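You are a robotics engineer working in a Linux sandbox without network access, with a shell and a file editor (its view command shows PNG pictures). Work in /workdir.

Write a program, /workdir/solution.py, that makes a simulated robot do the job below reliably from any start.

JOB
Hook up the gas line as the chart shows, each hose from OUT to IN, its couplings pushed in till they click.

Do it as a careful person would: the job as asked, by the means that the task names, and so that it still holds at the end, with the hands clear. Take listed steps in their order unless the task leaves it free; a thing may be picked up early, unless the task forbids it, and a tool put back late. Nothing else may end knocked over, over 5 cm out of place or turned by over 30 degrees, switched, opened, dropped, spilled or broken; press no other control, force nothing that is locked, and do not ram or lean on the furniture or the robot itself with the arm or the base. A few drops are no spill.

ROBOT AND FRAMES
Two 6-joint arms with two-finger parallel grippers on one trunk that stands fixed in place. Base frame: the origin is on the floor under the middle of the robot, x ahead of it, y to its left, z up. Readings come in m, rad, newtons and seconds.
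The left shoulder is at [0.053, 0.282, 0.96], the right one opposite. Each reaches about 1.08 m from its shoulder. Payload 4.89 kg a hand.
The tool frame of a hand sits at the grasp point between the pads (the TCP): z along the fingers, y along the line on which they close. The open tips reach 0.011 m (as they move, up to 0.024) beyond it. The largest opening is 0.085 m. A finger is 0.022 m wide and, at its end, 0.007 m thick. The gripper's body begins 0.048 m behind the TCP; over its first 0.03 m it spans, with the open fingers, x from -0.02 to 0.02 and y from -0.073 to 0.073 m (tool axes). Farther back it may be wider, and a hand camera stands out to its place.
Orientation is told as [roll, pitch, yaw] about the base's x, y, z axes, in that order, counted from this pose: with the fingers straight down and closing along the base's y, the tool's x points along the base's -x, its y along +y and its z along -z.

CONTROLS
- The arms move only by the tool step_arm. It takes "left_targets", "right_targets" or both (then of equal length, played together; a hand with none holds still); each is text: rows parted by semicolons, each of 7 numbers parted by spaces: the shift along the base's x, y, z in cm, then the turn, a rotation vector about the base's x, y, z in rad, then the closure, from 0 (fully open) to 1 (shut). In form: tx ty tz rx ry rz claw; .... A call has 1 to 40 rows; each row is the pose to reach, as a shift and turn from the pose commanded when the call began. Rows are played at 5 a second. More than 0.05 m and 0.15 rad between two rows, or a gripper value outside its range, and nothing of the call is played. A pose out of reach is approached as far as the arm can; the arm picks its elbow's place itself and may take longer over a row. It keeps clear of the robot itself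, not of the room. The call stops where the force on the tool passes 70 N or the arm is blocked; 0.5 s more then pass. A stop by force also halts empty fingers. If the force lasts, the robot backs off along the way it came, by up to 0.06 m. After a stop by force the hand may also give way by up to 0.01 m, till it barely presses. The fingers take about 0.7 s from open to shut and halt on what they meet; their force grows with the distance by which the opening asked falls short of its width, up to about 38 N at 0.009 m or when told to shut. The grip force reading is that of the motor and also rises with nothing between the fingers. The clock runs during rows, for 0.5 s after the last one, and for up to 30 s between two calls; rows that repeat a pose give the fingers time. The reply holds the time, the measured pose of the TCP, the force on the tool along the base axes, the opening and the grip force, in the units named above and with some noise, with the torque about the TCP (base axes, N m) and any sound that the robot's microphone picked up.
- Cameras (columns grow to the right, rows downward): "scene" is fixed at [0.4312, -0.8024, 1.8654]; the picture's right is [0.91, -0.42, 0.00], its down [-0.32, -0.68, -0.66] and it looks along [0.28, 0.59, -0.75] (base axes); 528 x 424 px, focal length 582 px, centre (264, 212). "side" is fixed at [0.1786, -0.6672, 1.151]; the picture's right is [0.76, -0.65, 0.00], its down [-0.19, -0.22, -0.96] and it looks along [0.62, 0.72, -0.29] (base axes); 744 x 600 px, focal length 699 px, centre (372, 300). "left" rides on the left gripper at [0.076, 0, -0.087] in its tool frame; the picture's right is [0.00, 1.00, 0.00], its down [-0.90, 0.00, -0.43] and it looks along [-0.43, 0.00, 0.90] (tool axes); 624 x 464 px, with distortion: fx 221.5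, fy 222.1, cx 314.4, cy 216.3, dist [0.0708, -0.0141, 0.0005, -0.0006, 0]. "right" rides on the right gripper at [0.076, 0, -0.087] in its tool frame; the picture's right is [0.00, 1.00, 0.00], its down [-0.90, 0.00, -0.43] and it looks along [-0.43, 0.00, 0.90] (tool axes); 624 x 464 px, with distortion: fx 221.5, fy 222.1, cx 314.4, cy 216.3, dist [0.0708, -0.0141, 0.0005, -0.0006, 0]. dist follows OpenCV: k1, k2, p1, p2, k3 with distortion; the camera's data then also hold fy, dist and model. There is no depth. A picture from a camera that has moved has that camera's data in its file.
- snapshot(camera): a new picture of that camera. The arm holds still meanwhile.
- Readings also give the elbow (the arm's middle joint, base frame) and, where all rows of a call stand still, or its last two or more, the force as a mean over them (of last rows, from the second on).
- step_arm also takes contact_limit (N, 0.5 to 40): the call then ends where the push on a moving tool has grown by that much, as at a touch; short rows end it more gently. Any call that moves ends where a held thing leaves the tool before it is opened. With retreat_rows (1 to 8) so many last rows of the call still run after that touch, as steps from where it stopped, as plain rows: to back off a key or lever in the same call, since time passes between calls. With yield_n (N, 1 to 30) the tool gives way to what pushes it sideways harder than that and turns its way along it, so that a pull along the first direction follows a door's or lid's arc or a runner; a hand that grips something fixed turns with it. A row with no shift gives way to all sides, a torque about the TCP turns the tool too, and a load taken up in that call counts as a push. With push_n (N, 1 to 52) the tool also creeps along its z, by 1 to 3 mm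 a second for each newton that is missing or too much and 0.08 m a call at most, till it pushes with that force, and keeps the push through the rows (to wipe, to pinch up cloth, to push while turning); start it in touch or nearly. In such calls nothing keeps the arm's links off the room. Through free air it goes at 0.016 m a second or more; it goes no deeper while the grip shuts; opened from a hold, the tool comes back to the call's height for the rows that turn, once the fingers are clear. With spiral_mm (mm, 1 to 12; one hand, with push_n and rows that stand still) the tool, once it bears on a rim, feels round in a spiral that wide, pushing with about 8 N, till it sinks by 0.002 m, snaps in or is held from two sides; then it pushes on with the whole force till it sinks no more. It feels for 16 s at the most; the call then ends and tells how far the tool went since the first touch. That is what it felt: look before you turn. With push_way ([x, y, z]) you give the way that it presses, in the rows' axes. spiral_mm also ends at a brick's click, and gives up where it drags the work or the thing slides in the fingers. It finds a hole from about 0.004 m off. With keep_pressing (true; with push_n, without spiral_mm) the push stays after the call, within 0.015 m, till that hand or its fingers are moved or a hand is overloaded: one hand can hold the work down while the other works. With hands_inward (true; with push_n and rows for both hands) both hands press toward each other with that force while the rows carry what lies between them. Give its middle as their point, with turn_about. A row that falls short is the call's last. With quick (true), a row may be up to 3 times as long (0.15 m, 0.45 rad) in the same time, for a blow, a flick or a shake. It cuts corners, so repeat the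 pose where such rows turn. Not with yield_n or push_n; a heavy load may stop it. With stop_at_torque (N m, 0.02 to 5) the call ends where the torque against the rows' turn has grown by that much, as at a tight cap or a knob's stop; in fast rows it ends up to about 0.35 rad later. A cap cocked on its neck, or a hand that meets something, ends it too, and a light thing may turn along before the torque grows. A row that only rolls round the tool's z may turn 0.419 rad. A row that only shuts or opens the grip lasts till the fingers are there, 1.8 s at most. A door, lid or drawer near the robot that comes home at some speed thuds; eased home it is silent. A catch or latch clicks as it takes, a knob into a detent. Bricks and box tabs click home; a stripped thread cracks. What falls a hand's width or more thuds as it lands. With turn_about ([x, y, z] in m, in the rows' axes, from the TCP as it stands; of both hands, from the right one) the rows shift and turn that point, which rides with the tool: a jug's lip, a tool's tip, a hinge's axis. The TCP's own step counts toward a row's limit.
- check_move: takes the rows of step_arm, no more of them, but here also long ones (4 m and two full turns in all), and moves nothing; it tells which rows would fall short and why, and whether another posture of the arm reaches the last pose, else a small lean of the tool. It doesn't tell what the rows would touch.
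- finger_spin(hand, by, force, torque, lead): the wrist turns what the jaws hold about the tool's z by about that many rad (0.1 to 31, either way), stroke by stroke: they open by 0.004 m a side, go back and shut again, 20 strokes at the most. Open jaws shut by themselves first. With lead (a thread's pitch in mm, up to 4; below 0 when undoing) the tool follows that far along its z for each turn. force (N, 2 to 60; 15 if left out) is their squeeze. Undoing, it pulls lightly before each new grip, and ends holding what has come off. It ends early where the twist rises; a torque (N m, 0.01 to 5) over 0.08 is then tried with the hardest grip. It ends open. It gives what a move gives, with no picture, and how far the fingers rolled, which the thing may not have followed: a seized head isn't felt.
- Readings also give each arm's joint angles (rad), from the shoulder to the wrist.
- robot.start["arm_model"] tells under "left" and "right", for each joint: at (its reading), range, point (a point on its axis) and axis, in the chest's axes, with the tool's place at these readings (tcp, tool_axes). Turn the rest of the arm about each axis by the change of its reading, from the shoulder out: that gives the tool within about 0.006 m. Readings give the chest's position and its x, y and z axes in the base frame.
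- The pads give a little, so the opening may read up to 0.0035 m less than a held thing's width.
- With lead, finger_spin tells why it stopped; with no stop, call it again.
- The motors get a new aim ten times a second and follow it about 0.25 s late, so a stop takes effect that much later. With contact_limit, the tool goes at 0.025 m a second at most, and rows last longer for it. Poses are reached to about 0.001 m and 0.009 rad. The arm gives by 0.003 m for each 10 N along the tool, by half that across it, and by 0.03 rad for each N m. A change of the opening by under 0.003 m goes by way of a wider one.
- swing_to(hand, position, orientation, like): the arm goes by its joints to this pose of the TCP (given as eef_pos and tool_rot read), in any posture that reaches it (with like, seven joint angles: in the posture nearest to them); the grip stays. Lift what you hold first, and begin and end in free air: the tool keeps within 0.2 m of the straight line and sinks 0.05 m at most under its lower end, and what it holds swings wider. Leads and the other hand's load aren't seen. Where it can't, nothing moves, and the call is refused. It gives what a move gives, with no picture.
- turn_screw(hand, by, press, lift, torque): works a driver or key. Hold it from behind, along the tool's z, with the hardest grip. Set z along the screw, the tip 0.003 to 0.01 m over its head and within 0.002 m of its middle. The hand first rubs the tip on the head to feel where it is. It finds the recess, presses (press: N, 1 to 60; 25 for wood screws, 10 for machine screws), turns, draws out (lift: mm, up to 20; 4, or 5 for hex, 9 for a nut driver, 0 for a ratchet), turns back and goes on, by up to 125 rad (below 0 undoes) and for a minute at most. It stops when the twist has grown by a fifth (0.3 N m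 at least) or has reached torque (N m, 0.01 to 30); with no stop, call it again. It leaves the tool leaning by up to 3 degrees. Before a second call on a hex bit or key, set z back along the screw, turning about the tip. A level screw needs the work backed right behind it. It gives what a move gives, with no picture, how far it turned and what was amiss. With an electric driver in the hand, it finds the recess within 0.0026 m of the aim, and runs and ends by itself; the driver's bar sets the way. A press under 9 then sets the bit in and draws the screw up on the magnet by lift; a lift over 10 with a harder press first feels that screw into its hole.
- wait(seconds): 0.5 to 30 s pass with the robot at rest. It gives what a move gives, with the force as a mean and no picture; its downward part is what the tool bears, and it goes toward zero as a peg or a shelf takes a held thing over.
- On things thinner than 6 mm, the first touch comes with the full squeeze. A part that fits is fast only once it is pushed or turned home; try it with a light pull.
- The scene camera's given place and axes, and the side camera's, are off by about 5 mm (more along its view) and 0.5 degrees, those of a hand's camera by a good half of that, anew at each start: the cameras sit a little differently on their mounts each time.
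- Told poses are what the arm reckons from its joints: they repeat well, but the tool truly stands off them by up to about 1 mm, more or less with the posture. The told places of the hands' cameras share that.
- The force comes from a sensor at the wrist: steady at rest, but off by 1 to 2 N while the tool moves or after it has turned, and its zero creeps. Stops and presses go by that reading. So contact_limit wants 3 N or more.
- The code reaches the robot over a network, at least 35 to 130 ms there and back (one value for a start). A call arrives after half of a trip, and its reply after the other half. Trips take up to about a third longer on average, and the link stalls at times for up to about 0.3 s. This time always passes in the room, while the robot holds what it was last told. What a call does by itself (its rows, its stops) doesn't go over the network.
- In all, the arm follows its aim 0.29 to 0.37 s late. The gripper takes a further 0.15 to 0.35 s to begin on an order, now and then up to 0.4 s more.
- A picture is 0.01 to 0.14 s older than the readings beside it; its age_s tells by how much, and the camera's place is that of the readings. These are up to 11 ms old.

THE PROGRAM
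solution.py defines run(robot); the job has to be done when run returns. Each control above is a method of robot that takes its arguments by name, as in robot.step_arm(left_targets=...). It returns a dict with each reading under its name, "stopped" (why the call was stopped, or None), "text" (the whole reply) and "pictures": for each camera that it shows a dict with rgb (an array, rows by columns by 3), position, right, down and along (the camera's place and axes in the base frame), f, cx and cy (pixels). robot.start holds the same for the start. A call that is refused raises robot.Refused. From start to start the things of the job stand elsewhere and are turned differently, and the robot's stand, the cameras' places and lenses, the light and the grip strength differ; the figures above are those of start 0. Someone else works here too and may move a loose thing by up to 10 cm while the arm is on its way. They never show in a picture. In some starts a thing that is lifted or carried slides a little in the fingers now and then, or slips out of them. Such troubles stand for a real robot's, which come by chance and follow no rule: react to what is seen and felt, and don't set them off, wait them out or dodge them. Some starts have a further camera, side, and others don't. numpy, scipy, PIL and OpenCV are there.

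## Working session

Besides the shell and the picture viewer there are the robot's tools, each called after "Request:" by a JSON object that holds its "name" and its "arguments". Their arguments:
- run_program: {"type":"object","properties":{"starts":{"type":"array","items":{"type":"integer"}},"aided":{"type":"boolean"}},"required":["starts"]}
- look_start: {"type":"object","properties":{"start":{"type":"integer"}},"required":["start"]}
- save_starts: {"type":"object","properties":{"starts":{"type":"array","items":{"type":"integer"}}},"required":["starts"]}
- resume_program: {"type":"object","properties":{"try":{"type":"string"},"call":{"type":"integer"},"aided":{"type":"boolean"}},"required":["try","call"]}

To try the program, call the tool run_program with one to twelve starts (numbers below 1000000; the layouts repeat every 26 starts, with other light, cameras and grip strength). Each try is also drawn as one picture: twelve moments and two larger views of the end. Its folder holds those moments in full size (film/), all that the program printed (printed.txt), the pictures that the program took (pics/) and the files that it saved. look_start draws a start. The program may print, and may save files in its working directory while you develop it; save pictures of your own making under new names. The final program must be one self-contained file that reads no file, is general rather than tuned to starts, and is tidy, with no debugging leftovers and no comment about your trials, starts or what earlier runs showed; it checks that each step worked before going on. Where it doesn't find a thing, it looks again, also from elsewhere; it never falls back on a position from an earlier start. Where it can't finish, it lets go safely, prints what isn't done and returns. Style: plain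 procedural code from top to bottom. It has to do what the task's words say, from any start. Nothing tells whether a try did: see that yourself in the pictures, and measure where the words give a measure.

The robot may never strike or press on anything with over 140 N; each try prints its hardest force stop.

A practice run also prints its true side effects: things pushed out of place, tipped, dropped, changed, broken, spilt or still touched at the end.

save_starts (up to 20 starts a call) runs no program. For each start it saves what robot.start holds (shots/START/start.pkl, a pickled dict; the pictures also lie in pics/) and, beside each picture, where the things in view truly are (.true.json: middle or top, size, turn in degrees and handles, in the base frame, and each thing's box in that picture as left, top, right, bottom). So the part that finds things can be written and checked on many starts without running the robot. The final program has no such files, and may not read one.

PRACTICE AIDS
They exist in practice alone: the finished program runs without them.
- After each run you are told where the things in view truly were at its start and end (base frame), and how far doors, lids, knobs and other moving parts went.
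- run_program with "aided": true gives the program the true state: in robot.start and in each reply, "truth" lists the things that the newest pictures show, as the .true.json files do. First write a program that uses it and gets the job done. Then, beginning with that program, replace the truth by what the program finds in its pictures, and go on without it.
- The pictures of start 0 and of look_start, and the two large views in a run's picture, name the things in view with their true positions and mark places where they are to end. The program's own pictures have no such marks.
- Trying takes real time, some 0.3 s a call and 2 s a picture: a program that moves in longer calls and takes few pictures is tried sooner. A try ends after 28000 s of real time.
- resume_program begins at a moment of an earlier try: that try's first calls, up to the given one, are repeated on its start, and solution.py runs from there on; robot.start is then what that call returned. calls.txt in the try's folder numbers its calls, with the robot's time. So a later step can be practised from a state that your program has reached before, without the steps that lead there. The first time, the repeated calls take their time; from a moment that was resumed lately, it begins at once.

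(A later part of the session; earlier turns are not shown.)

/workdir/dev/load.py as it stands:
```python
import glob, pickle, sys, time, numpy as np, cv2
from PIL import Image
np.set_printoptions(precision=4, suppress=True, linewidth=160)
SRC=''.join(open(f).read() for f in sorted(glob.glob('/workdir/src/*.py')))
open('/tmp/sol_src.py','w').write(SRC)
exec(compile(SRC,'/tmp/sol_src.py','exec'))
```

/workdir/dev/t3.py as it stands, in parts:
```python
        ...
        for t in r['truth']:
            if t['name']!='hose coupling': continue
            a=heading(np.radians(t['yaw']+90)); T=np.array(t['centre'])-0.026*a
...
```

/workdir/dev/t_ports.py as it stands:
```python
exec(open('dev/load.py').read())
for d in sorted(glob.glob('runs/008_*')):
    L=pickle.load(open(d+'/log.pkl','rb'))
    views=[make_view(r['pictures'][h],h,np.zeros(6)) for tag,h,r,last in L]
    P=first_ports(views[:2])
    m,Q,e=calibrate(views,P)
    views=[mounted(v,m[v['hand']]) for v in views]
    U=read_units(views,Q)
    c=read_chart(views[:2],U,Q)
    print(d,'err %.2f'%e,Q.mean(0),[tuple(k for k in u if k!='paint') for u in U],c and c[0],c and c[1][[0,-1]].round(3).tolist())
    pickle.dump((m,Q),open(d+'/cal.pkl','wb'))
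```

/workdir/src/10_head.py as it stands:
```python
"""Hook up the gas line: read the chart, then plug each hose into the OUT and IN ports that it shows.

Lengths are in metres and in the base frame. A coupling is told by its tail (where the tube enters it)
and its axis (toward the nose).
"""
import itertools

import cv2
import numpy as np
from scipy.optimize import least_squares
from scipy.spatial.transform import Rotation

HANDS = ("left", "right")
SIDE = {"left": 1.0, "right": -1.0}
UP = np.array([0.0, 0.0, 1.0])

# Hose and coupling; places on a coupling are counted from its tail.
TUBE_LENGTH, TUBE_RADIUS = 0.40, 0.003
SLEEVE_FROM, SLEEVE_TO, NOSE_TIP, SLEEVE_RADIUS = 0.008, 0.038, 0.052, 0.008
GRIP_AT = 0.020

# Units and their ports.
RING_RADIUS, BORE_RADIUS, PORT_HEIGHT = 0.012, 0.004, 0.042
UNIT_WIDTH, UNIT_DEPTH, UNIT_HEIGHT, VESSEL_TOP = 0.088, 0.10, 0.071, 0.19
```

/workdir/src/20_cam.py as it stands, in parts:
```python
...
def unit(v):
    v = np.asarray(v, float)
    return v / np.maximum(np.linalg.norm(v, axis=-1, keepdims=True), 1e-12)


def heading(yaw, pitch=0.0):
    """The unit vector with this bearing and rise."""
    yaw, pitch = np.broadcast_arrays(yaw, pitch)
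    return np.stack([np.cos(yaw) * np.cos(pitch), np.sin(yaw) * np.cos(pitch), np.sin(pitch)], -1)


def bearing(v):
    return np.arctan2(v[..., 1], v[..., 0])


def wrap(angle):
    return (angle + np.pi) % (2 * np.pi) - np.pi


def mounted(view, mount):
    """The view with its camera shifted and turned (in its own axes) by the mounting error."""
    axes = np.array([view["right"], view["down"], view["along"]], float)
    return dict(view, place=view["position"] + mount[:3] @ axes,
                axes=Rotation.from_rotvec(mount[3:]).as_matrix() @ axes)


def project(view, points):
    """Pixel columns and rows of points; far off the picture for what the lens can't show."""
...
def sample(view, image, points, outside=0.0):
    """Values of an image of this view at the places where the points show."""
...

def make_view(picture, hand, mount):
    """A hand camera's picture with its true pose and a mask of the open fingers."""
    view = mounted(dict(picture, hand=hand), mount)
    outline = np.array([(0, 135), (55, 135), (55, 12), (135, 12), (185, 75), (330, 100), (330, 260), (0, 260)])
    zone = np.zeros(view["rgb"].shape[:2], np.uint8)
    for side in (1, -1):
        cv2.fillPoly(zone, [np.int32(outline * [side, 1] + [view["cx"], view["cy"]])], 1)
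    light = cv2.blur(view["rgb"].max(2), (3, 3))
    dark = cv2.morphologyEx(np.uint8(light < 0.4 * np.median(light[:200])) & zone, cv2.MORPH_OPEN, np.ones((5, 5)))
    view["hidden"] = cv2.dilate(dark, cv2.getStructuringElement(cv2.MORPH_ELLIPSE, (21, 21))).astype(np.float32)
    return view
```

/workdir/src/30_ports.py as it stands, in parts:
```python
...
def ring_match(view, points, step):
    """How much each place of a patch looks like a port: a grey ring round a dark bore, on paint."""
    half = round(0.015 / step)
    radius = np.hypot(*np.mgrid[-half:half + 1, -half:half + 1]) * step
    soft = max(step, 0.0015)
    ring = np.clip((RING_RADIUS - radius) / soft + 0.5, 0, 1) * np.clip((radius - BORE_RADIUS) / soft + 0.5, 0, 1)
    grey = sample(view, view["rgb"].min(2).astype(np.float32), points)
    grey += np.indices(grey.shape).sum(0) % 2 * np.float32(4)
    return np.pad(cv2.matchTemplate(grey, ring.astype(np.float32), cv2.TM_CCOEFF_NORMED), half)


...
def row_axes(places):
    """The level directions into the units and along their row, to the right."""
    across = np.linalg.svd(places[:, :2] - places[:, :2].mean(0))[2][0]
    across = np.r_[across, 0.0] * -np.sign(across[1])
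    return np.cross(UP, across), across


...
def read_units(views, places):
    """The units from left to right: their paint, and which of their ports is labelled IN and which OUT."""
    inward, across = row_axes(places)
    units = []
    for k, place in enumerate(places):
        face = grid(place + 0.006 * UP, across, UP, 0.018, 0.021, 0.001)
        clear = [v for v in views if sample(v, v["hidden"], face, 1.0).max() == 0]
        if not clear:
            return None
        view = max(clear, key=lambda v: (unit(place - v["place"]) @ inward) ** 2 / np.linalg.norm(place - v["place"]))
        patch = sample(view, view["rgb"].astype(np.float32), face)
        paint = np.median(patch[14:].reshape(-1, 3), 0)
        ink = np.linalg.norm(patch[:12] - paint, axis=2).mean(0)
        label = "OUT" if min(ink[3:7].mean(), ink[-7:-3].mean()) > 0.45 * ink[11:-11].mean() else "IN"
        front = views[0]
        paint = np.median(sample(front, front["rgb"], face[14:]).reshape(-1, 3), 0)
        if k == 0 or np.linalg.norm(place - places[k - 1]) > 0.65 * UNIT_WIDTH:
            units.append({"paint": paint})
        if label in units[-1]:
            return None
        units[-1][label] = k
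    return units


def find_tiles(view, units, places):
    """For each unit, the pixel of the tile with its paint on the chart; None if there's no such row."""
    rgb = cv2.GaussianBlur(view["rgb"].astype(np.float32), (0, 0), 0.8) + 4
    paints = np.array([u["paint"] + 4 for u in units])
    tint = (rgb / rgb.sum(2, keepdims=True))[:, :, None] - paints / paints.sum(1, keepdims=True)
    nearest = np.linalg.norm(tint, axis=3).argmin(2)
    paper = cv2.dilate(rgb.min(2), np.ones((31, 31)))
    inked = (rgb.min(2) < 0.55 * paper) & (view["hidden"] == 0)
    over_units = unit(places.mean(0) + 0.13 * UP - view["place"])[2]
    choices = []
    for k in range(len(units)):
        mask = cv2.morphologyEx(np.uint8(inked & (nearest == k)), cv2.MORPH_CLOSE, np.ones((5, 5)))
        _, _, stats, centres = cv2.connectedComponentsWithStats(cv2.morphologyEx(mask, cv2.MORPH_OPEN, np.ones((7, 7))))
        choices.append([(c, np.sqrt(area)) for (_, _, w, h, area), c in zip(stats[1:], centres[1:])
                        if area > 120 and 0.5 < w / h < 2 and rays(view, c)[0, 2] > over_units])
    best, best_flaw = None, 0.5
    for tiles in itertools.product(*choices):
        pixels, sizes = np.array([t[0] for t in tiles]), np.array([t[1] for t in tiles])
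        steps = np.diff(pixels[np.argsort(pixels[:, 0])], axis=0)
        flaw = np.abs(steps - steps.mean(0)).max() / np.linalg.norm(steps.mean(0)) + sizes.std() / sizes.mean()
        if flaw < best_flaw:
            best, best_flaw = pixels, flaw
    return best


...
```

View /workdir/v/a.png

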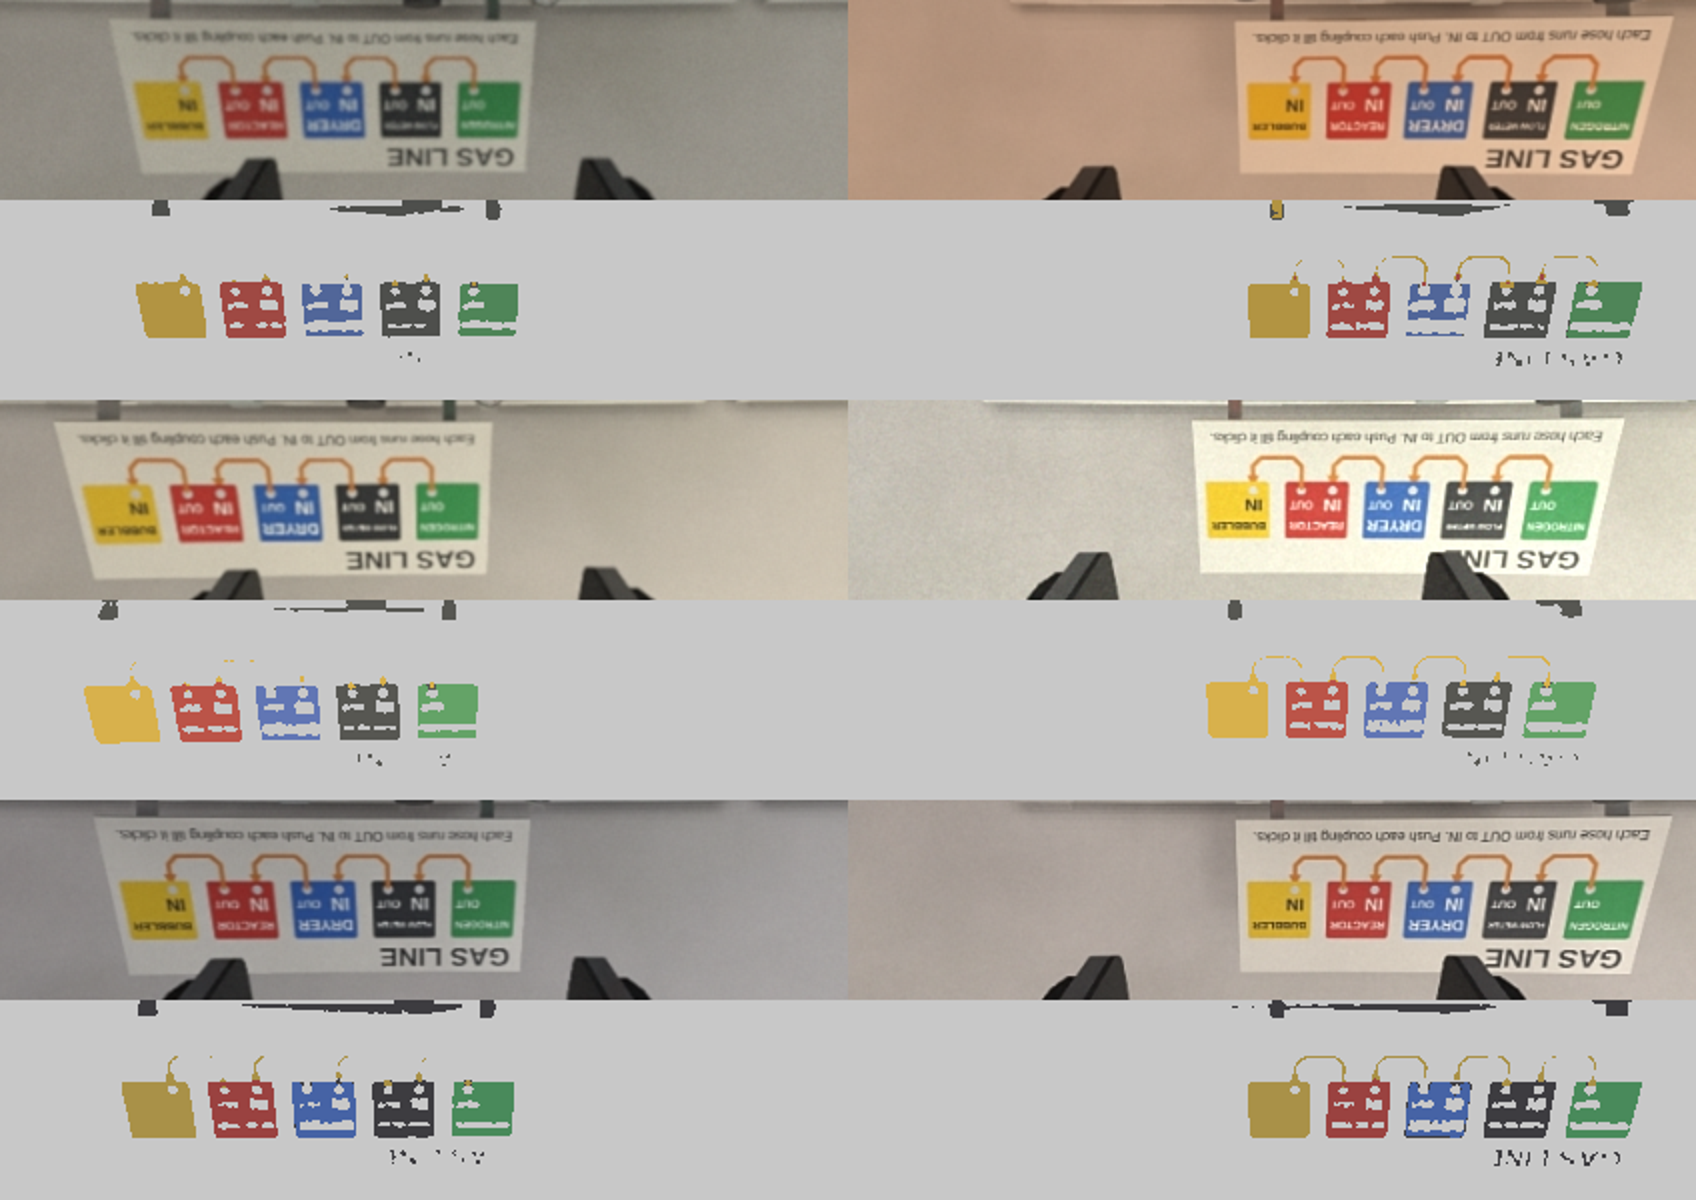

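```bash
cd /workdir; python3 - <<'EOF'
s=open('src/20_cam.py').read()
i=s.index('def make_view')
s=s[:i]+'''def make_view(picture, hand, mount):
    """A hand camera's picture, balanced so that the room's grey is 1, with its true pose and feature maps."""
    view = mounted(dict(picture, hand=hand), mount)
    rgb = picture["rgb"].astype(np.float32) + 4
    tint = rgb[:220] / rgb[:220].sum(2, keepdims=True)
    rgb /= 3 * np.median(tint.reshape(-1, 3), 0) * np.median(rgb[:220])
    outline = np.array([(0, 135), (55, 135), (55, 12), (135, 12), (185, 75), (330, 100), (330, 260), (0, 260)])
    zone = np.zeros(rgb.shape[:2], np.uint8)
    for side in (1, -1):
        cv2.fillPoly(zone, [np.int32(outline * [side, 1] + [view["cx"], view["cy"]])], 1)
    dark = cv2.morphologyEx(np.uint8(cv2.blur(rgb.max(2), (3, 3)) < 0.45) & zone, cv2.MORPH_OPEN, np.ones((5, 5)))
    fingers = cv2.dilate(dark, cv2.getStructuringElement(cv2.MORPH_ELLIPSE, (21, 21)))
    red, green, blue = np.moveaxis(cv2.GaussianBlur(rgb, (0, 0), 0.5), 2, 0)
    hue = (red - green) / np.maximum(red - blue, 1e-3)
    amber = np.clip(((red - blue) / (red + green + blue) - 0.04) / 0.27, 0, 1) * np.clip((0.29 - abs(hue - 0.56)) / 0.1, 0, 1)
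    view.update(rgb=rgb, hidden=fingers.astype(np.float32), amber=amber,
                pale=np.log(np.minimum(np.minimum(red, green), 1.1 * blue)))
    return view

'''
open('src/20_cam.py','w').write(s)
s=open('src/30_ports.py').read()
s=s.replace('''    grey = sample(view, view["rgb"].min(2).astype(np.float32), points)
    grey += np.indices(grey.shape).sum(0) % 2 * np.float32(4)
''','''    grey = sample(view, view["rgb"].min(2), points)
    grey[::2] += 0.03  # a ripple, so that blank patches match nothing
''')
s=s.replace('view["rgb"].astype(np.float32), face)','view["rgb"], face)')
s=s.replace('''        front = views[0]
        paint = np.median(sample(front, front["rgb"], face[14:]).reshape(-1, 3), 0)
''','')
s=s.replace('''    rgb = cv2.GaussianBlur(view["rgb"].astype(np.float32), (0, 0), 0.8) + 4
    paints = np.array([u["paint"] + 4 for u in units])''','''    rgb = cv2.GaussianBlur(view["rgb"], (0, 0), 0.6)
    paints = np.array([u["paint"] for u in units])''')
s=s.replace('rgb.min(2) < 0.55 * paper','rgb.min(2) < 0.62 * paper')
s=s.replace('''        mask = cv2.morphologyEx(np.uint8(inked & (nearest == k)), cv2.MORPH_CLOSE, np.ones((5, 5)))
        _, _, stats, centres = cv2.connectedComponentsWithStats(cv2.morphologyEx(mask, cv2.MORPH_OPEN, np.ones((7, 7))))
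''','''        density = cv2.blur(np.float32(inked & (nearest == k)), (13, 13))
        _, _, stats, centres = cv2.connectedComponentsWithStats(np.uint8(density > 0.3))
''')
open('src/30_ports.py','w').write(s)
EOF
cat > src/40_hoses.py <<'EOF'

# ---------------------------------------------------------------- couplings and hoses

def in_sight(rig, view, points):
    """Which points the view shows, hidden by neither the fingers nor the units."""
    seen = sample(view, view["hidden"], points, 1.0) < 0.5
    local, eye = to_rig(rig, points), to_rig(rig, view["place"])
    for depth in (0.004, 0.05, UNIT_DEPTH):
        share = (depth - eye[0]) / np.maximum(local[..., 0] - eye[0], 1e-6)
        y, z = [eye[i] + share * (local[..., i] - eye[i]) for i in (1, 2)]
        seen &= ~((local[..., 0] > depth) & (y > rig["ends"][0]) & (y < rig["ends"][1]) & (z < UNIT_HEIGHT))
    return seen


def to_rig(rig, points):
    """Coordinates from the foot of the units' fronts: into them, to the left, up."""
    return (np.asarray(points) - rig["origin"]) @ rig["axes"].T


def from_rig(rig, local):
    return rig["origin"] + np.asarray(local) @ rig["axes"]


def coupling_score(rig, views, tails, axes, gap):
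    """How well couplings at these poses fit the views, 0 to 1; edges are probed a gap to either side."""
    total, weights = np.zeros(len(tails)), np.full(len(tails), 1e-6)
    for view in views:
        offset = tails + GRIP_AT * axes - view["place"]
        ray = unit(offset)
        flank = unit(np.cross(axes, ray))
        facing = np.cross(axes, flank)

        def probe(name, along, beside=0.0, toward=0.0):
            along, beside, toward = [np.ravel(a)[None, :, None] for a in np.broadcast_arrays(along, beside, toward)]
            return sample(view, view[name], tails[:, None] + along * axes[:, None] + beside * flank[:, None]
                          + toward * facing[:, None])

        def step(inner, outer):
            return np.tanh((inner - outer) / 0.2).mean(1)

        body = np.linspace(SLEEVE_FROM + 0.004, SLEEVE_TO - 0.004, 5)
        sides = [step(probe("pale", body, s * (SLEEVE_RADIUS - gap)), probe("pale", body, s * (SLEEVE_RADIUS + gap)))
                 for s in (1, -1)]
        rim = ([-0.006, -0.0045, 0.0045, 0.006], [0.0053, 0.0066, 0.0066, 0.0053])
        ends = [step(probe("pale", at - s * gap, *rim), probe("pale", at + s * gap, *rim))
                for at, s in ((SLEEVE_FROM, -1), (SLEEVE_TO, 1))]
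        behind = [-0.003, -0.006, -0.010]
        beside_tube = np.maximum(*[probe("amber", behind, s * 0.0045).mean(1) for s in (1, -1)])
        tube = probe("amber", behind).mean(1) * (1 - 0.3 * beside_tube)
        cut = probe("amber", -gap, 0, TUBE_RADIUS)[:, 0] - probe("amber", gap, 0, TUBE_RADIUS)[:, 0]
        terms = np.clip([sides[0], sides[1], 0.5 * (np.maximum(*ends) + np.mean(ends, 0)), tube, cut], 0, 1)
        bare = 1 - probe("amber", body).mean(1)
        seen = in_sight(rig, view, tails) & in_sight(rig, view, tails + SLEEVE_TO * axes)
        weight = seen / np.sum(offset ** 2, 1)
        total += weight * bare * np.prod(0.03 + terms, 0) ** 0.4
        weights += weight
    return total / weights


def fit_coupling(rig, views, tail, axis, spread, gaps=(0.003, 0.003, 0.002, 0.002, 0.0015, 0.0015)):
    """The pose near a guess that fits best, favouring one that lies flat on the bench."""
    lying = rig["origin"][2] + SLEEVE_RADIUS
    best = np.r_[tail + GRIP_AT * axis, bearing(axis), np.arcsin(axis[2])]
    spread = np.array(spread, float)
    random = np.random.default_rng(0)
    for gap in gaps:
        poses = best + np.vstack([np.zeros(5), random.normal(size=(500, 5))]) * spread
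        if spread[2] > 0:
            flat = poses[1::3]
            ray = unit(best[:3] - min(views, key=lambda v: np.linalg.norm(best[:3] - v["place"]))["place"])
            flat[:, :2] += (lying - best[2]) * ray[:2] / min(ray[2], -0.3) * (len(views) == 1)
            flat[:, 2], flat[:, 4] = lying, 0.0
            poses[:, 2] = np.maximum(poses[:, 2], lying + 0.014 * np.abs(np.sin(poses[:, 4])))
        axes = heading(poses[:, 3], poses[:, 4])
        scores = coupling_score(rig, views, poses[:, :3] - GRIP_AT * axes, axes, gap)
        raised = np.minimum(poses[:, 2] - lying, 0.02) / 0.02 + np.abs(poses[:, 4])
        pick = np.argmax(scores * (1 - 0.08 * raised * (spread[2] > 0)))
        best, spread = poses[pick], spread * 0.6
    axis = heading(best[3], best[4])
    tail = best[:3] - GRIP_AT * axis
    return {"tail": tail, "axis": axis, "score": coupling_score(rig, views, tail[None], axis[None], 0.003)[0]}


def amber_volume(rig, views):
    """For cells over the bench, how surely a tube runs through them; 0.3 where no view shows them."""
    corner, shape = np.array([-0.40, rig["ends"][0] - 0.42, TUBE_RADIUS]), np.array([340, 0, 22])
    shape[1] = (rig["ends"][1] + 0.42 - corner[1]) / CELL[1]
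    points = from_rig(rig, corner + np.moveaxis(np.indices(shape), 0, -1) * CELL).astype(np.float32)
    logs, weights = np.zeros(shape, np.float32), np.zeros(shape, np.float32)
    for view in views:
        tube = cv2.GaussianBlur(view["amber"], (0, 0), 0.9)
        tube /= np.maximum(cv2.dilate(tube, np.ones((7, 7))), 0.6)
        weight = in_sight(rig, view, points[:, :, :1]) & (sample(view, view["hidden"], points, 1.0) < 0.5)
        weight = weight / np.linalg.norm(points[:, :, :1] - view["place"], axis=-1).astype(np.float32)
        logs += weight * np.log(0.02 + sample(view, tube, points))
        weights += weight
    return {"corner": corner, "shown": weights > 0,
            "amber": np.where(weights > 0, np.exp(logs / np.maximum(weights, 1e-6)), 0.3).astype(np.float32)}


def amber_at(rig, volume, points):
    index = np.rint((to_rig(rig, points) - volume["corner"]) / CELL).astype(int)
    index[..., 2] = np.maximum(index[..., 2], 0)
    inside = np.all((index >= 0) & (index < volume["amber"].shape), -1)
    return np.where(inside, volume["amber"][tuple(np.moveaxis(index * inside[..., None], -1, 0))], 0.1)


def find_couplings(rig, views, volume):
    """Couplings where a tube ends in a pale sleeve, best first."""
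    cells = np.argwhere((volume["amber"] > 0.45) & volume["shown"])
    cells = cells[np.isin(cells[:, 2], (1, 3, 5, 7, 9, 11))]
    places = from_rig(rig, volume["corner"] + cells * CELL)
    turns = np.array([heading(yaw, pitch) for yaw in np.arange(36) * np.pi / 18 for pitch in (0.0, -0.35, 0.25)])
    kept = []
    for axis in turns:
        along = amber_at(rig, volume, places[:, None] + np.array([-0.005, -0.010, 0.006, 0.014, 0.024])[:, None] * axis)
        ending = along[:, :2].min(1) - along[:, 2:].mean(1)
        above = places[:, 2] + min(0, SLEEVE_TO * axis[2]) > rig["origin"][2] + 0.005
        kept += [np.r_[place + 0.001 * axis, axis] for place in places[(ending > 0.4) & above]]
    if not kept:
        return []
    tails, axes = np.hsplit(np.array(kept), 2)
    scores = coupling_score(rig, views, tails, axes, 0.003)
    found = []
    while scores.max() > 0.15 and len(found) < 3 * len(rig["ports"]):
        k = np.argmax(scores)
        found.append(fit_coupling(rig, views, tails[k], axes[k], [0.002, 0.002, 0.003, 0.1, 0.12]))
        for tail, axis in ((tails[k], axes[k]), (found[-1]["tail"], found[-1]["axis"])):
            scores[np.linalg.norm(tails + GRIP_AT * axes - tail - GRIP_AT * axis, axis=1) < 0.014] = 0
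    couplings = []
    for one in sorted(found, key=lambda c: -c["score"]):
        if one["score"] > 0.25 and all(np.linalg.norm(grip_point(one) - grip_point(c)) > 0.014 for c in couplings):
            couplings.append(one)
    return couplings


def grip_point(coupling):
    return coupling["tail"] + GRIP_AT * coupling["axis"]


def trace(rig, volume, end):
    """Follow the tube from a coupling's tail by a beam search; gives whole-length paths, their costs and bends."""
    floor = rig["origin"][2] + TUBE_RADIUS
    turns = np.array(list(itertools.product([-0.6, -0.42, -0.28, -0.18, -0.09, 0, 0.09, 0.18, 0.28, 0.42, 0.6],
                                            [-0.3, -0.1, 0, 0.1, 0.3])))
    count = round(TUBE_LENGTH / TRACE_STEP)
    paths, ways = np.tile(end["tail"], (2, 1, 1)), np.tile(-end["axis"], (2, 1))
    costs, bends = np.zeros(2), np.array([1.0, -1.0])
    for k in range(count):
        sideways = unit(np.cross(UP, ways))
        new_ways = unit(ways[:, None] + turns[:, :1] * sideways[:, None] + turns[:, 1:] * np.cross(ways, sideways)[:, None])
        places = paths[:, -1, None] + TUBE_LENGTH / count * new_ways
        places[..., 2] = np.maximum(places[..., 2], floor)
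        new_ways = unit(places - paths[:, -1, None])
        amber = amber_at(rig, volume, places) * amber_at(rig, volume, (places + paths[:, -1, None]) / 2)
        at_rest = TRACE_STEP / BEND_RADIUS * (abs(k + 0.5 - count / 2) * TRACE_STEP < np.pi / 2 * BEND_RADIUS)
        strain = (turns[:, 0] - at_rest * bends[:, None]) ** 2 + turns[:, 1] ** 2
        total = (costs[:, None] - 0.5 * np.log(amber) + 4.0 * strain + 3.0 * (places[..., 2] - floor)).ravel()
        order = np.argsort(total)[:8000]
        parent, child = np.divmod(order, len(turns))
        state = np.c_[places[parent, child] / [0.004, 0.004, 0.006], bearing(new_ways[parent, child]) / 0.25, bends[parent]]
        first = np.sort(np.unique(np.int64(np.rint(state)) @ 1000 ** np.arange(5), return_index=True)[1])[:600]
        parent, child = parent[first], child[first]
        paths = np.concatenate([paths[parent], places[parent, child][:, None]], 1)
        ways, costs, bends = new_ways[parent, child], total[order[first]], bends[parent]
    return paths, costs, bends


def find_hoses(rig, volume, ends):
    """Pair the couplings by their tubes. Each hose has its ends (one, if the other wasn't found) and its path."""
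    traces = [trace(rig, volume, end) for end in ends]
    joins = {}
    for (i, (paths, costs, bends)), (j, end) in itertools.product(enumerate(traces), enumerate(ends)):
        miss = paths[:, -1] - end["tail"]
        along = miss @ end["axis"]
        aside = np.linalg.norm((miss - along[:, None] * end["axis"]) * [1, 1, 0.5], axis=1)
        askew = np.linalg.norm(unit(paths[:, -1] - paths[:, -2]) - end["axis"], axis=1)
        total = costs + (along / 0.012) ** 2 + (aside / 0.006) ** 2 + 3 * askew ** 2
        k = np.argmin(total)
        joins[i, j] = (total[k], paths[k], bends[k])
    pairs = {}
    for i, j in itertools.combinations(range(len(ends)), 2):
        a, b = (i, j) if joins[i, j][0] < joins[j, i][0] else (j, i)
        cost = joins[a, b][0] + min(joins[b, a][0] - joins[a, b][0], 6.0) / 2
        if cost < WORST_TRACE:
            pairs[i, j] = {"ends": [ends[a], ends[b]], "path": joins[a, b][1], "bend": joins[a, b][2],
                           "cost": cost + 6 * (1.6 - ends[i]["score"] - ends[j]["score"])}
    plans = [chosen for n in range(len(rig["links"]) + 1) for chosen in itertools.combinations(pairs, n)
             if len(set(sum(chosen, ()))) == 2 * n]
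    worth = np.array([sum(WORST_TRACE + 10 - pairs[p]["cost"] for p in chosen) for chosen in plans])
    chosen = plans[np.argmax(worth)]
    hoses = []
    for pair in chosen:
        rivals = [w for w, plan in zip(worth, plans) if pair not in plan]
        hoses.append(dict(pairs[pair], margin=worth.max() - max(rivals)))
    for i in set(range(len(ends))) - set(sum(chosen, ())):
        paths, costs, bends = traces[i]
        hoses.append({"ends": [ends[i]], "path": paths[0], "bend": bends[0], "cost": costs[0], "margin": 0.0})
    return hoses

EOF
cat >> src/10_head.py <<'EOF'
# Tracing: cell size of the search volume, step along the tube, the tube's bend at rest, the worst cost accepted.
CELL = np.array([0.002, 0.002, 0.004])
TRACE_STEP, BEND_RADIUS, WORST_TRACE = 0.01, 0.048, 45.0

EOF
cat >> dev/load.py <<'EOF'
def mkrig(Q):
    inward,across=row_axes(Q); o=Q.mean(0)-PORT_HEIGHT*UP
    rig={'origin':o,'axes':np.array([inward,-across,UP]),'ports':Q,'links':[(0,3),(4,1),(2,6),(7,5)]}
    y=to_rig(rig,Q)[:,1]; rig['ends']=(y.min()-0.02,y.max()+0.044)
    return rig
COL=[(255,0,0),(0,200,0),(0,80,255),(255,0,255),(0,220,220),(255,255,0),(0,0,0),(255,255,255)]*3
def draw(view,hoses,sc=1.5):
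    im=np.clip(view['rgb']*140,0,255).astype('u1'); im=cv2.resize(im,None,fx=sc,fy=sc)
    def px(P): return np.int32((np.stack(project(view,P),-1)+0.5)*sc)
    for h,c in zip(hoses,COL):
        for p in px(h['path']): cv2.circle(im,tuple(p.tolist()),1,c,-1)
        for e in h['ends']:
            a,b=px(np.array([e['tail'],e['tail']+NOSE_TIP*e['axis']])); cv2.line(im,tuple(a.tolist()),tuple(b.tolist()),c,1)
    return im
EOF
cat > dev/t_hose.py <<'EOF'
exec(open('dev/load.py').read())
out=[]
for d in sorted(glob.glob('runs/008_*')):
    L=pickle.load(open(d+'/log.pkl','rb')); m,Q=pickle.load(open(d+'/cal.pkl','rb')); rig=mkrig(Q)
    views=[make_view(r['pictures'][h],h,m[h]) for tag,h,r,last in L[6:]]
    T={tuple(t['centre']):t for l in L for t in l[2]['truth'] if t['name']=='hose coupling'}
    t0=time.time(); vol=amber_volume(rig,views); t1=time.time(); cs=find_couplings(rig,views,vol); t2=time.time(); H=find_hoses(rig,vol,cs); t3=time.time()
    print(d,'%.1f %.1f %.1f'%(t1-t0,t2-t1,t3-t2),[(len(h['ends']),round(h['cost'].item(),1),round(float(h['margin']),1),round(float((h['path'][-1]-h['ends'][-1]['tail'])@h['ends'][-1]['axis'])*1000)) for h in H])
    s=''
    for c in cs:
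        ctr=c['tail']+0.026*c['axis']; k=min(T,key=lambda k:np.linalg.norm(ctr-k))
        s+=' [%.2f %s %d %d]'%(c['score'],np.round((ctr-k)*1000).astype(int).tolist(),np.degrees(wrap(bearing(c['axis'])-np.radians(T[k]['yaw']+90))),np.degrees(np.arcsin(c['axis'][2])))
    print('  ',s.replace(', ',','))
    out.append(np.hstack([draw(v,H,1.2)[60:400] for v in views[::-1]]))
Image.fromarray(np.vstack(out[:5])).save('v/a.png');Image.fromarray(np.vstack(out[5:])).save('v/b.png')
EOF
python3 dev/t_ports.py | cut -c1-60,130-250; python3 dev/t_hose.py
```

```text
runs/008_start1 err 0.08 [0.869  0.0346 0.7665] [('OUT',), ( (2, 6), (7, 5)] [[1.076, 0.247, 1.001], [1.075, -0.051, 1.001]]
runs/008_start14 err 0.07 [0.8692 0.0354 0.7675] [('OUT',), , (2, 6), (7, 5)] [[1.074, 0.248, 1.003], [1.076, -0.05, 1.003]]
runs/008_start18 err 0.08 [ 0.8694 -0.0147  0.767 ] [('OUT', 1), (2, 6), (7, 5)] [[1.077, 0.199, 1.003], [1.077, -0.1, 1.003]]
runs/008_start22 err 0.08 [0.8693 0.0357 0.7675] [('OUT',), , (2, 6), (7, 5)] [[1.077, 0.249, 1.003], [1.075, -0.05, 1.002]]
runs/008_start23 err 0.08 [ 0.8688 -0.0154  0.7661] [('OUT', 1), (2, 6), (7, 5)] [[1.074, 0.196, 1.0], [1.075, -0.101, 1.001]]
runs/008_start24 err 0.10 [0.8693 0.0358 0.7684] [('OUT',), , (2, 6), (7, 5)] [[1.075, 0.247, 1.004], [1.072, -0.05, 1.003]]
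runs/008_start5 err 0.08 [ 0.8698 -0.0152  0.7674] [('OUT',)1), (2, 6), (7, 5)] [[1.076, 0.198, 1.004], [1.076, -0.101, 1.003]]
runs/008_start7 err 0.08 [0.8702 0.0359 0.767 ] [('OUT',), ( (2, 6), (7, 5)] [[1.074, 0.248, 1.002], [1.075, -0.049, 1.002]]
runs/008_start1 1.5 4.6 6.9 [(2, 2.7, 0.0, 1), (2, 5.3, 0.8, 5), (2, 3.3, 0.8, 5), (2, 5.6, 2.6, 4), (1, 3.9, 0.0, -13), (1, 6.8, 0.0, -51), (1, 9.6, 0.0, -11), (1, 8.8, 0.0, -18), (1, 4.0, 0.0, 10), (1, 9.7, 0.0, 35), (1, 9.5, 0.0, -123), (1, 8.8, 0.0, -108), (1, 10.5, 0.0, -85), (1, 7.2, 0.0, -66), (1, 11.1, 0.0, -46), (1, 11.3, 0.0, -54), (1, 5.8, 0.0, -31)]
    [1.04 [0,-1,-1] 0 0] [1.02 [-8,6,17] -1 -6] [1.01 [-11,0,26] 0 -1] [1.01 [-3,-1,5] -1 -6] [1.01 [0,-1,-2] 1 0] [1.01 [0,-1,0] 0 0] [1.01 [-5,5,8] 0 0] [1.01 [-9,-11,25] 1 -5] [1.01 [-1,-2,1] 0 4] [1.01 [-14,18,27] -5 -7] [1.00 [-17,13,34] -5 -15] [1.00 [-16,-1,38] -3 -11] [0.99 [-14,-16,38] 2 -11] [0.99 [-3,-10,12] 0 0] [0.99 [-1,-2,0] 0 2] [0.98 [-7,-21,28] 4 -8] [0.97 [-1,0,-1] 0 0] [0.87 [-19,31,45] 20 27] [0.71 [-105,-23,-1] 166 -1] [0.68 [-104,-16,14] 172 0] [0.62 [-42,29,33] 34 -7]
runs/008_start14 1.6 4.3 6.5 [(2, 7.5, 11.6, 4), (2, 7.6, 11.4, 8), (2, 9.2, 9.8, 4), (2, 17.6, 0.1, -8), (1, 9.9, 0.0, 51), (1, 8.4, 0.0, 23), (1, 9.4, 0.0, 37), (1, 9.0, 0.0, -124), (1, 11.5, 0.0, 56), (1, 12.9, 0.0, 70), (1, 10.5, 0.0, -35), (1, 11.4, 0.0, -19), (1, 12.6, 0.0, 0), (1, 13.1, 0.0, -41), (1, 13.9, 0.0, -34), (1, 9.6, 0.0, -53)]
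    [1.04 [0,10,26] 0 -9] [1.00 [0,-1,1] 0 0] [0.98 [0,-1,1] 0 0] [0.96 [1,-1,1] 0 0] [0.95 [0,-1,1] 0 0] [0.76 [-10,4,9] 0 2] [0.74 [-23,10,21] 0 0] [0.68 [-7,-3,8] 2 4] [0.67 [-19,-8,19] 2 3] [0.66 [-10,12,33] 3 -10] [0.65 [-39,17,37] 0 5] [0.61 [-33,-14,31] 1 1] [0.60 [-108,82,41] 149 -9] [0.57 [-44,-18,43] 1 6] [0.54 [-20,-32,6] -39 10] [0.53 [-30,-36,18] -42 22] [0.52 [-46,-42,32] -38 15] [0.51 [-127,73,20] 43 10] [0.51 [-135,77,37] 40 8] [0.48 [-154,81,21] 150 -35]
runs/008_start18 1.7 4.5 7.8 [(2, 5.9, 2.2, 0), (2, 3.2, 0.4, 4), (2, 8.2, 0.4, 12), (2, 4.1, 0.6, 3), (1, 6.5, 0.0, 11), (1, 6.7, 0.0, 12), (1, 5.5, 0.0, -22), (1, 6.6, 0.0, 28), (1, 5.3, 0.0, 36), (1, 5.9, 0.0, 16), (1, 9.8, 0.0, 42), (1, 7.2, 0.0, 48), (1, 6.2, 0.0, 22), (1, 13.9, 0.0, -29), (1, 5.2, 0.0, -93), (1, 4.9, 0.0, -9), (1, 6.2, 0.0, -71), (1, 5.5, 0.0, -53), (1, 18.2, 0.0, -31)]
    [1.01 [-7,9,29] 3 -14] [0.98 [0,0,0] 0 0] [0.97 [0,-1,0] 0 0] [0.95 [0,0,0] 0 -1] [0.95 [-2,4,4] 0 0] [0.92 [-13,18,21] -3 -2] [0.91 [-23,30,35] -7 -8] [0.91 [0,0,0] 0 0] [0.89 [-1,0,1] 0 2] [0.88 [-10,8,14] 0 -1] [0.87 [-18,14,25] -1 -4] [0.86 [-1,0,1] 1 3] [0.84 [-11,-8,13] 1 1] [0.79 [-23,-19,29] 2 -3] [0.75 [-33,-28,42] 2 -5] [0.74 [0,1,1] 1 2] [0.72 [-12,-4,14] 1 0] [0.70 [38,142,54] 98 26] [0.65 [-27,-11,30] 2 -5] [0.63 [-8,4,15] 0 0] [0.63 [-148,-44,32] 163 2] [0.62 [45,148,47] -81 -1] [0.59 [-140,-39,15] 161 0]
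runs/008_start22 1.6 4.6 7.3 [(2, 4.7, 0.7, -1), (2, 4.4, 1.7, 4), (2, 7.7, 0.4, 4), (2, 3.3, 1.8, 0), (1, 4.6, 0.0, 5), (1, 3.9, 0.0, -11), (1, 4.9, 0.0, -23), (1, 8.0, 0.0, 7), (1, 6.8, 0.0, -14), (1, 4.6, 0.0, 23), (1, 5.0, 0.0, 3), (1, 7.8, 0.0, 12), (1, 5.1, 0.0, -41), (1, 4.3, 0.0, 13), (1, 5.5, 0.0, 20), (1, 14.6, 0.0, -62), (1, 46.6, 0.0, 13), (1, 16.3, 0.0, -71)]
    [1.03 [0,-5,24] -1 -4] [1.03 [1,-9,36] -3 -17] [1.02 [-1,1,2] 0 4] [1.02 [-7,7,17] -1 -1] [1.01 [-16,15,35] -3 -9] [0.98 [-5,7,11] -1 0] [0.98 [-12,14,25] -5 -7] [0.97 [0,0,0] 0 0] [0.97 [-8,-17,37] 15 -13] [0.97 [0,0,0] 0 0] [0.97 [0,-1,2] -1 4] [0.96 [0,0,0] 0 0] [0.95 [-12,-10,21] 2 -4] [0.94 [-1,-2,2] -1 2] [0.93 [-20,-16,35] 5 -7] [0.92 [0,0,0] 0 0] [0.91 [-7,-10,13] 0 0] [0.84 [-14,-21,26] -4 8] [0.81 [-23,-27,36] 7 -8] [0.42 [18,132,43] 68 -5] [0.40 [20,99,41] -40 -3] [0.37 [26,130,29] 66 -4]
runs/008_start23 1.5 4.8 6.4 [(2, 3.2, 0.3, 2), (2, 5.7, 0.4, 13), (2, 6.3, 0.5, -5), (2, 3.1, 0.4, 2), (1, 7.9, 0.0, -3), (1, 1.7, 0.0, 25), (1, 5.2, 0.0, -27), (1, 3.6, 0.0, -7), (1, 5.0, 0.0, -104), (1, 6.2, 0.0, -45), (1, 4.3, 0.0, -9), (1, 13.0, 0.0, -37), (1, 11.5, 0.0, 7), (1, 13.2, 0.0, -50), (1, 10.3, 0.0, -38)]
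    [1.01 [-1,-1,-1] -1 -2] [0.99 [-2,-1,-1] 0 0] [0.99 [-6,7,10] -2 -2] [0.98 [-11,17,23] -1 -2] [0.98 [0,-1,-1] 0 -1] [0.95 [-11,-7,33] 2 -8] [0.95 [-1,-1,0] 0 2] [0.94 [-16,31,42] 19 23] [0.91 [-1,-2,-1] 0 0] [0.90 [-6,7,14] 0 0] [0.90 [-1,-1,-1] 0 -1] [0.90 [0,-2,0] 0 2] [0.90 [-7,-11,20] 0 1] [0.89 [-1,0,-1] 0 0] [0.88 [-10,14,31] 8 16] [0.57 [-180,3,17] 88 -6] [0.54 [-175,-2,35] 87 0] [0.52 [-184,13,0] 88 0] [0.48 [-96,19,27] 136 3]
runs/008_start24 1.5 5.2 6.6 [(2, 8.6, 0.3, 3), (2, 3.3, 2.6, -4), (2, 7.0, 1.7, -7), (2, 3.7, 1.5, 0), (1, 3.8, 0.0, -10), (1, 3.8, 0.0, -23), (1, 4.0, 0.0, 36), (1, 5.3, 0.0, 43), (1, 4.6, 0.0, -19), (1, 4.3, 0.0, -22), (1, 4.4, 0.0, -1), (1, 5.7, 0.0, -10), (1, 7.3, 0.0, -13), (1, 5.3, 0.0, -22), (1, 6.7, 0.0, 89), (1, 13.0, 0.0, -20)]
    [1.02 [0,0,1] 0 0] [1.02 [0,10,28] 0 -10] [1.00 [-3,4,5] 1 1] [0.99 [0,1,2] 0 0] [0.99 [-11,10,19] 0 -2] [0.99 [-15,17,24] -2 -2] [0.97 [-23,25,35] -7 -7] [0.95 [-23,17,37] -4 -11] [0.95 [1,0,3] 0 3] [0.95 [-7,-11,23] 1 0] [0.94 [-1,-5,6] 0 2] [0.93 [-5,-13,16] 0 0] [0.93 [0,0,1] -1 0] [0.91 [-13,-18,35] 2 -3] [0.90 [1,-1,1] 0 0] [0.90 [1,0,1] 0 0] [0.89 [-11,-26,31] 3 -3] [0.59 [-115,19,13] 156 -28] [0.57 [31,-94,41] -33 -4] [0.53 [-124,29,32] 143 -1]
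runs/008_start5 1.5 4.9 7.3 [(2, 8.2, 2.2, -5), (2, 6.9, 4.3, 0), (2, 10.7, 1.7, -2), (2, 7.7, 1.1, 3), (1, 4.9, 0.0, -36), (1, 3.5, 0.0, 8), (1, 4.3, 0.0, 12), (1, 5.2, 0.0, -30), (1, 6.6, 0.0, 25), (1, 8.6, 0.0, -31), (1, 6.1, 0.0, 33), (1, 5.3, 0.0, -39), (1, 7.9, 0.0, -18), (1, 5.4, 0.0, -21), (1, 8.5, 0.0, 78), (1, 13.2, 0.0, 5), (1, 7.6, 0.0, 22), (1, 9.1, 0.0, 58)]
    [1.00 [1,-1,0] 0 0] [0.95 [0,-1,0] 0 0] [0.95 [0,-2,0] 0 0] [0.95 [-1,1,3] 4 5] [0.94 [1,0,0] 1 0] [0.93 [-12,12,16] 0 0] [0.93 [6,-20,36] 0 -11] [0.93 [-4,-4,10] 0 5] [0.91 [-24,23,28] -3 -3] [0.89 [-11,-13,26] 1 0] [0.87 [-35,35,41] -4 -4] [0.86 [-10,-4,18] 1 0] [0.86 [0,0,3] 2 7] [0.84 [-18,-20,40] 3 -4] [0.81 [-24,-10,42] 1 -4] [0.62 [-5,-17,31] -1 -8] [0.59 [4,-13,22] 0 -6] [0.55 [-134,-109,21] 18 -47] [0.54 [-45,101,21] 41 -40] [0.53 [-85,122,0] 24 0] [0.53 [-134,-108,6] 15 -47] [0.51 [-41,101,5] 40 -38]
runs/008_start7 1.5 5.1 6.2 [(2, 6.7, 6.9, 0), (2, 14.5, 6.9, 2), (2, 7.7, 9.3, 0), (2, 8.9, 6.9, 1), (1, 9.9, 0.0, -164), (1, 16.0, 0.0, -50), (1, 10.4, 0.0, -90), (1, 7.6, 0.0, -168), (1, 3.8, 0.0, -5), (1, 15.5, 0.0, -91), (1, 6.9, 0.0, 32), (1, 7.8, 0.0, 51), (1, 15.9, 0.0, -19), (1, 8.0, 0.0, 113), (1, 11.9, 0.0, -75)]
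    [1.03 [-5,-6,32] -1 -4] [1.00 [-4,11,33] 0 -11] [0.99 [-5,-6,23] -1 0] [0.99 [-4,-7,13] 0 2] [0.98 [-1,0,1] 0 1] [0.98 [-8,-16,28] 1 0] [0.97 [-12,6,31] 2 -8] [0.96 [2,2,-5] 0 2] [0.95 [1,0,0] 0 0] [0.94 [1,0,0] 0 0] [0.91 [0,1,1] 0 3] [0.91 [1,1,0] 1 0] [0.90 [2,-1,0] -1 0] [0.88 [-15,19,22] -2 -2] [0.85 [-25,32,37] -3 -6] [0.73 [-58,16,-5] 8 2] [0.69 [-12,-8,29] -1 -2] [0.65 [-125,90,28] 37 -12] [0.64 [-119,84,11] 32 -9]
```

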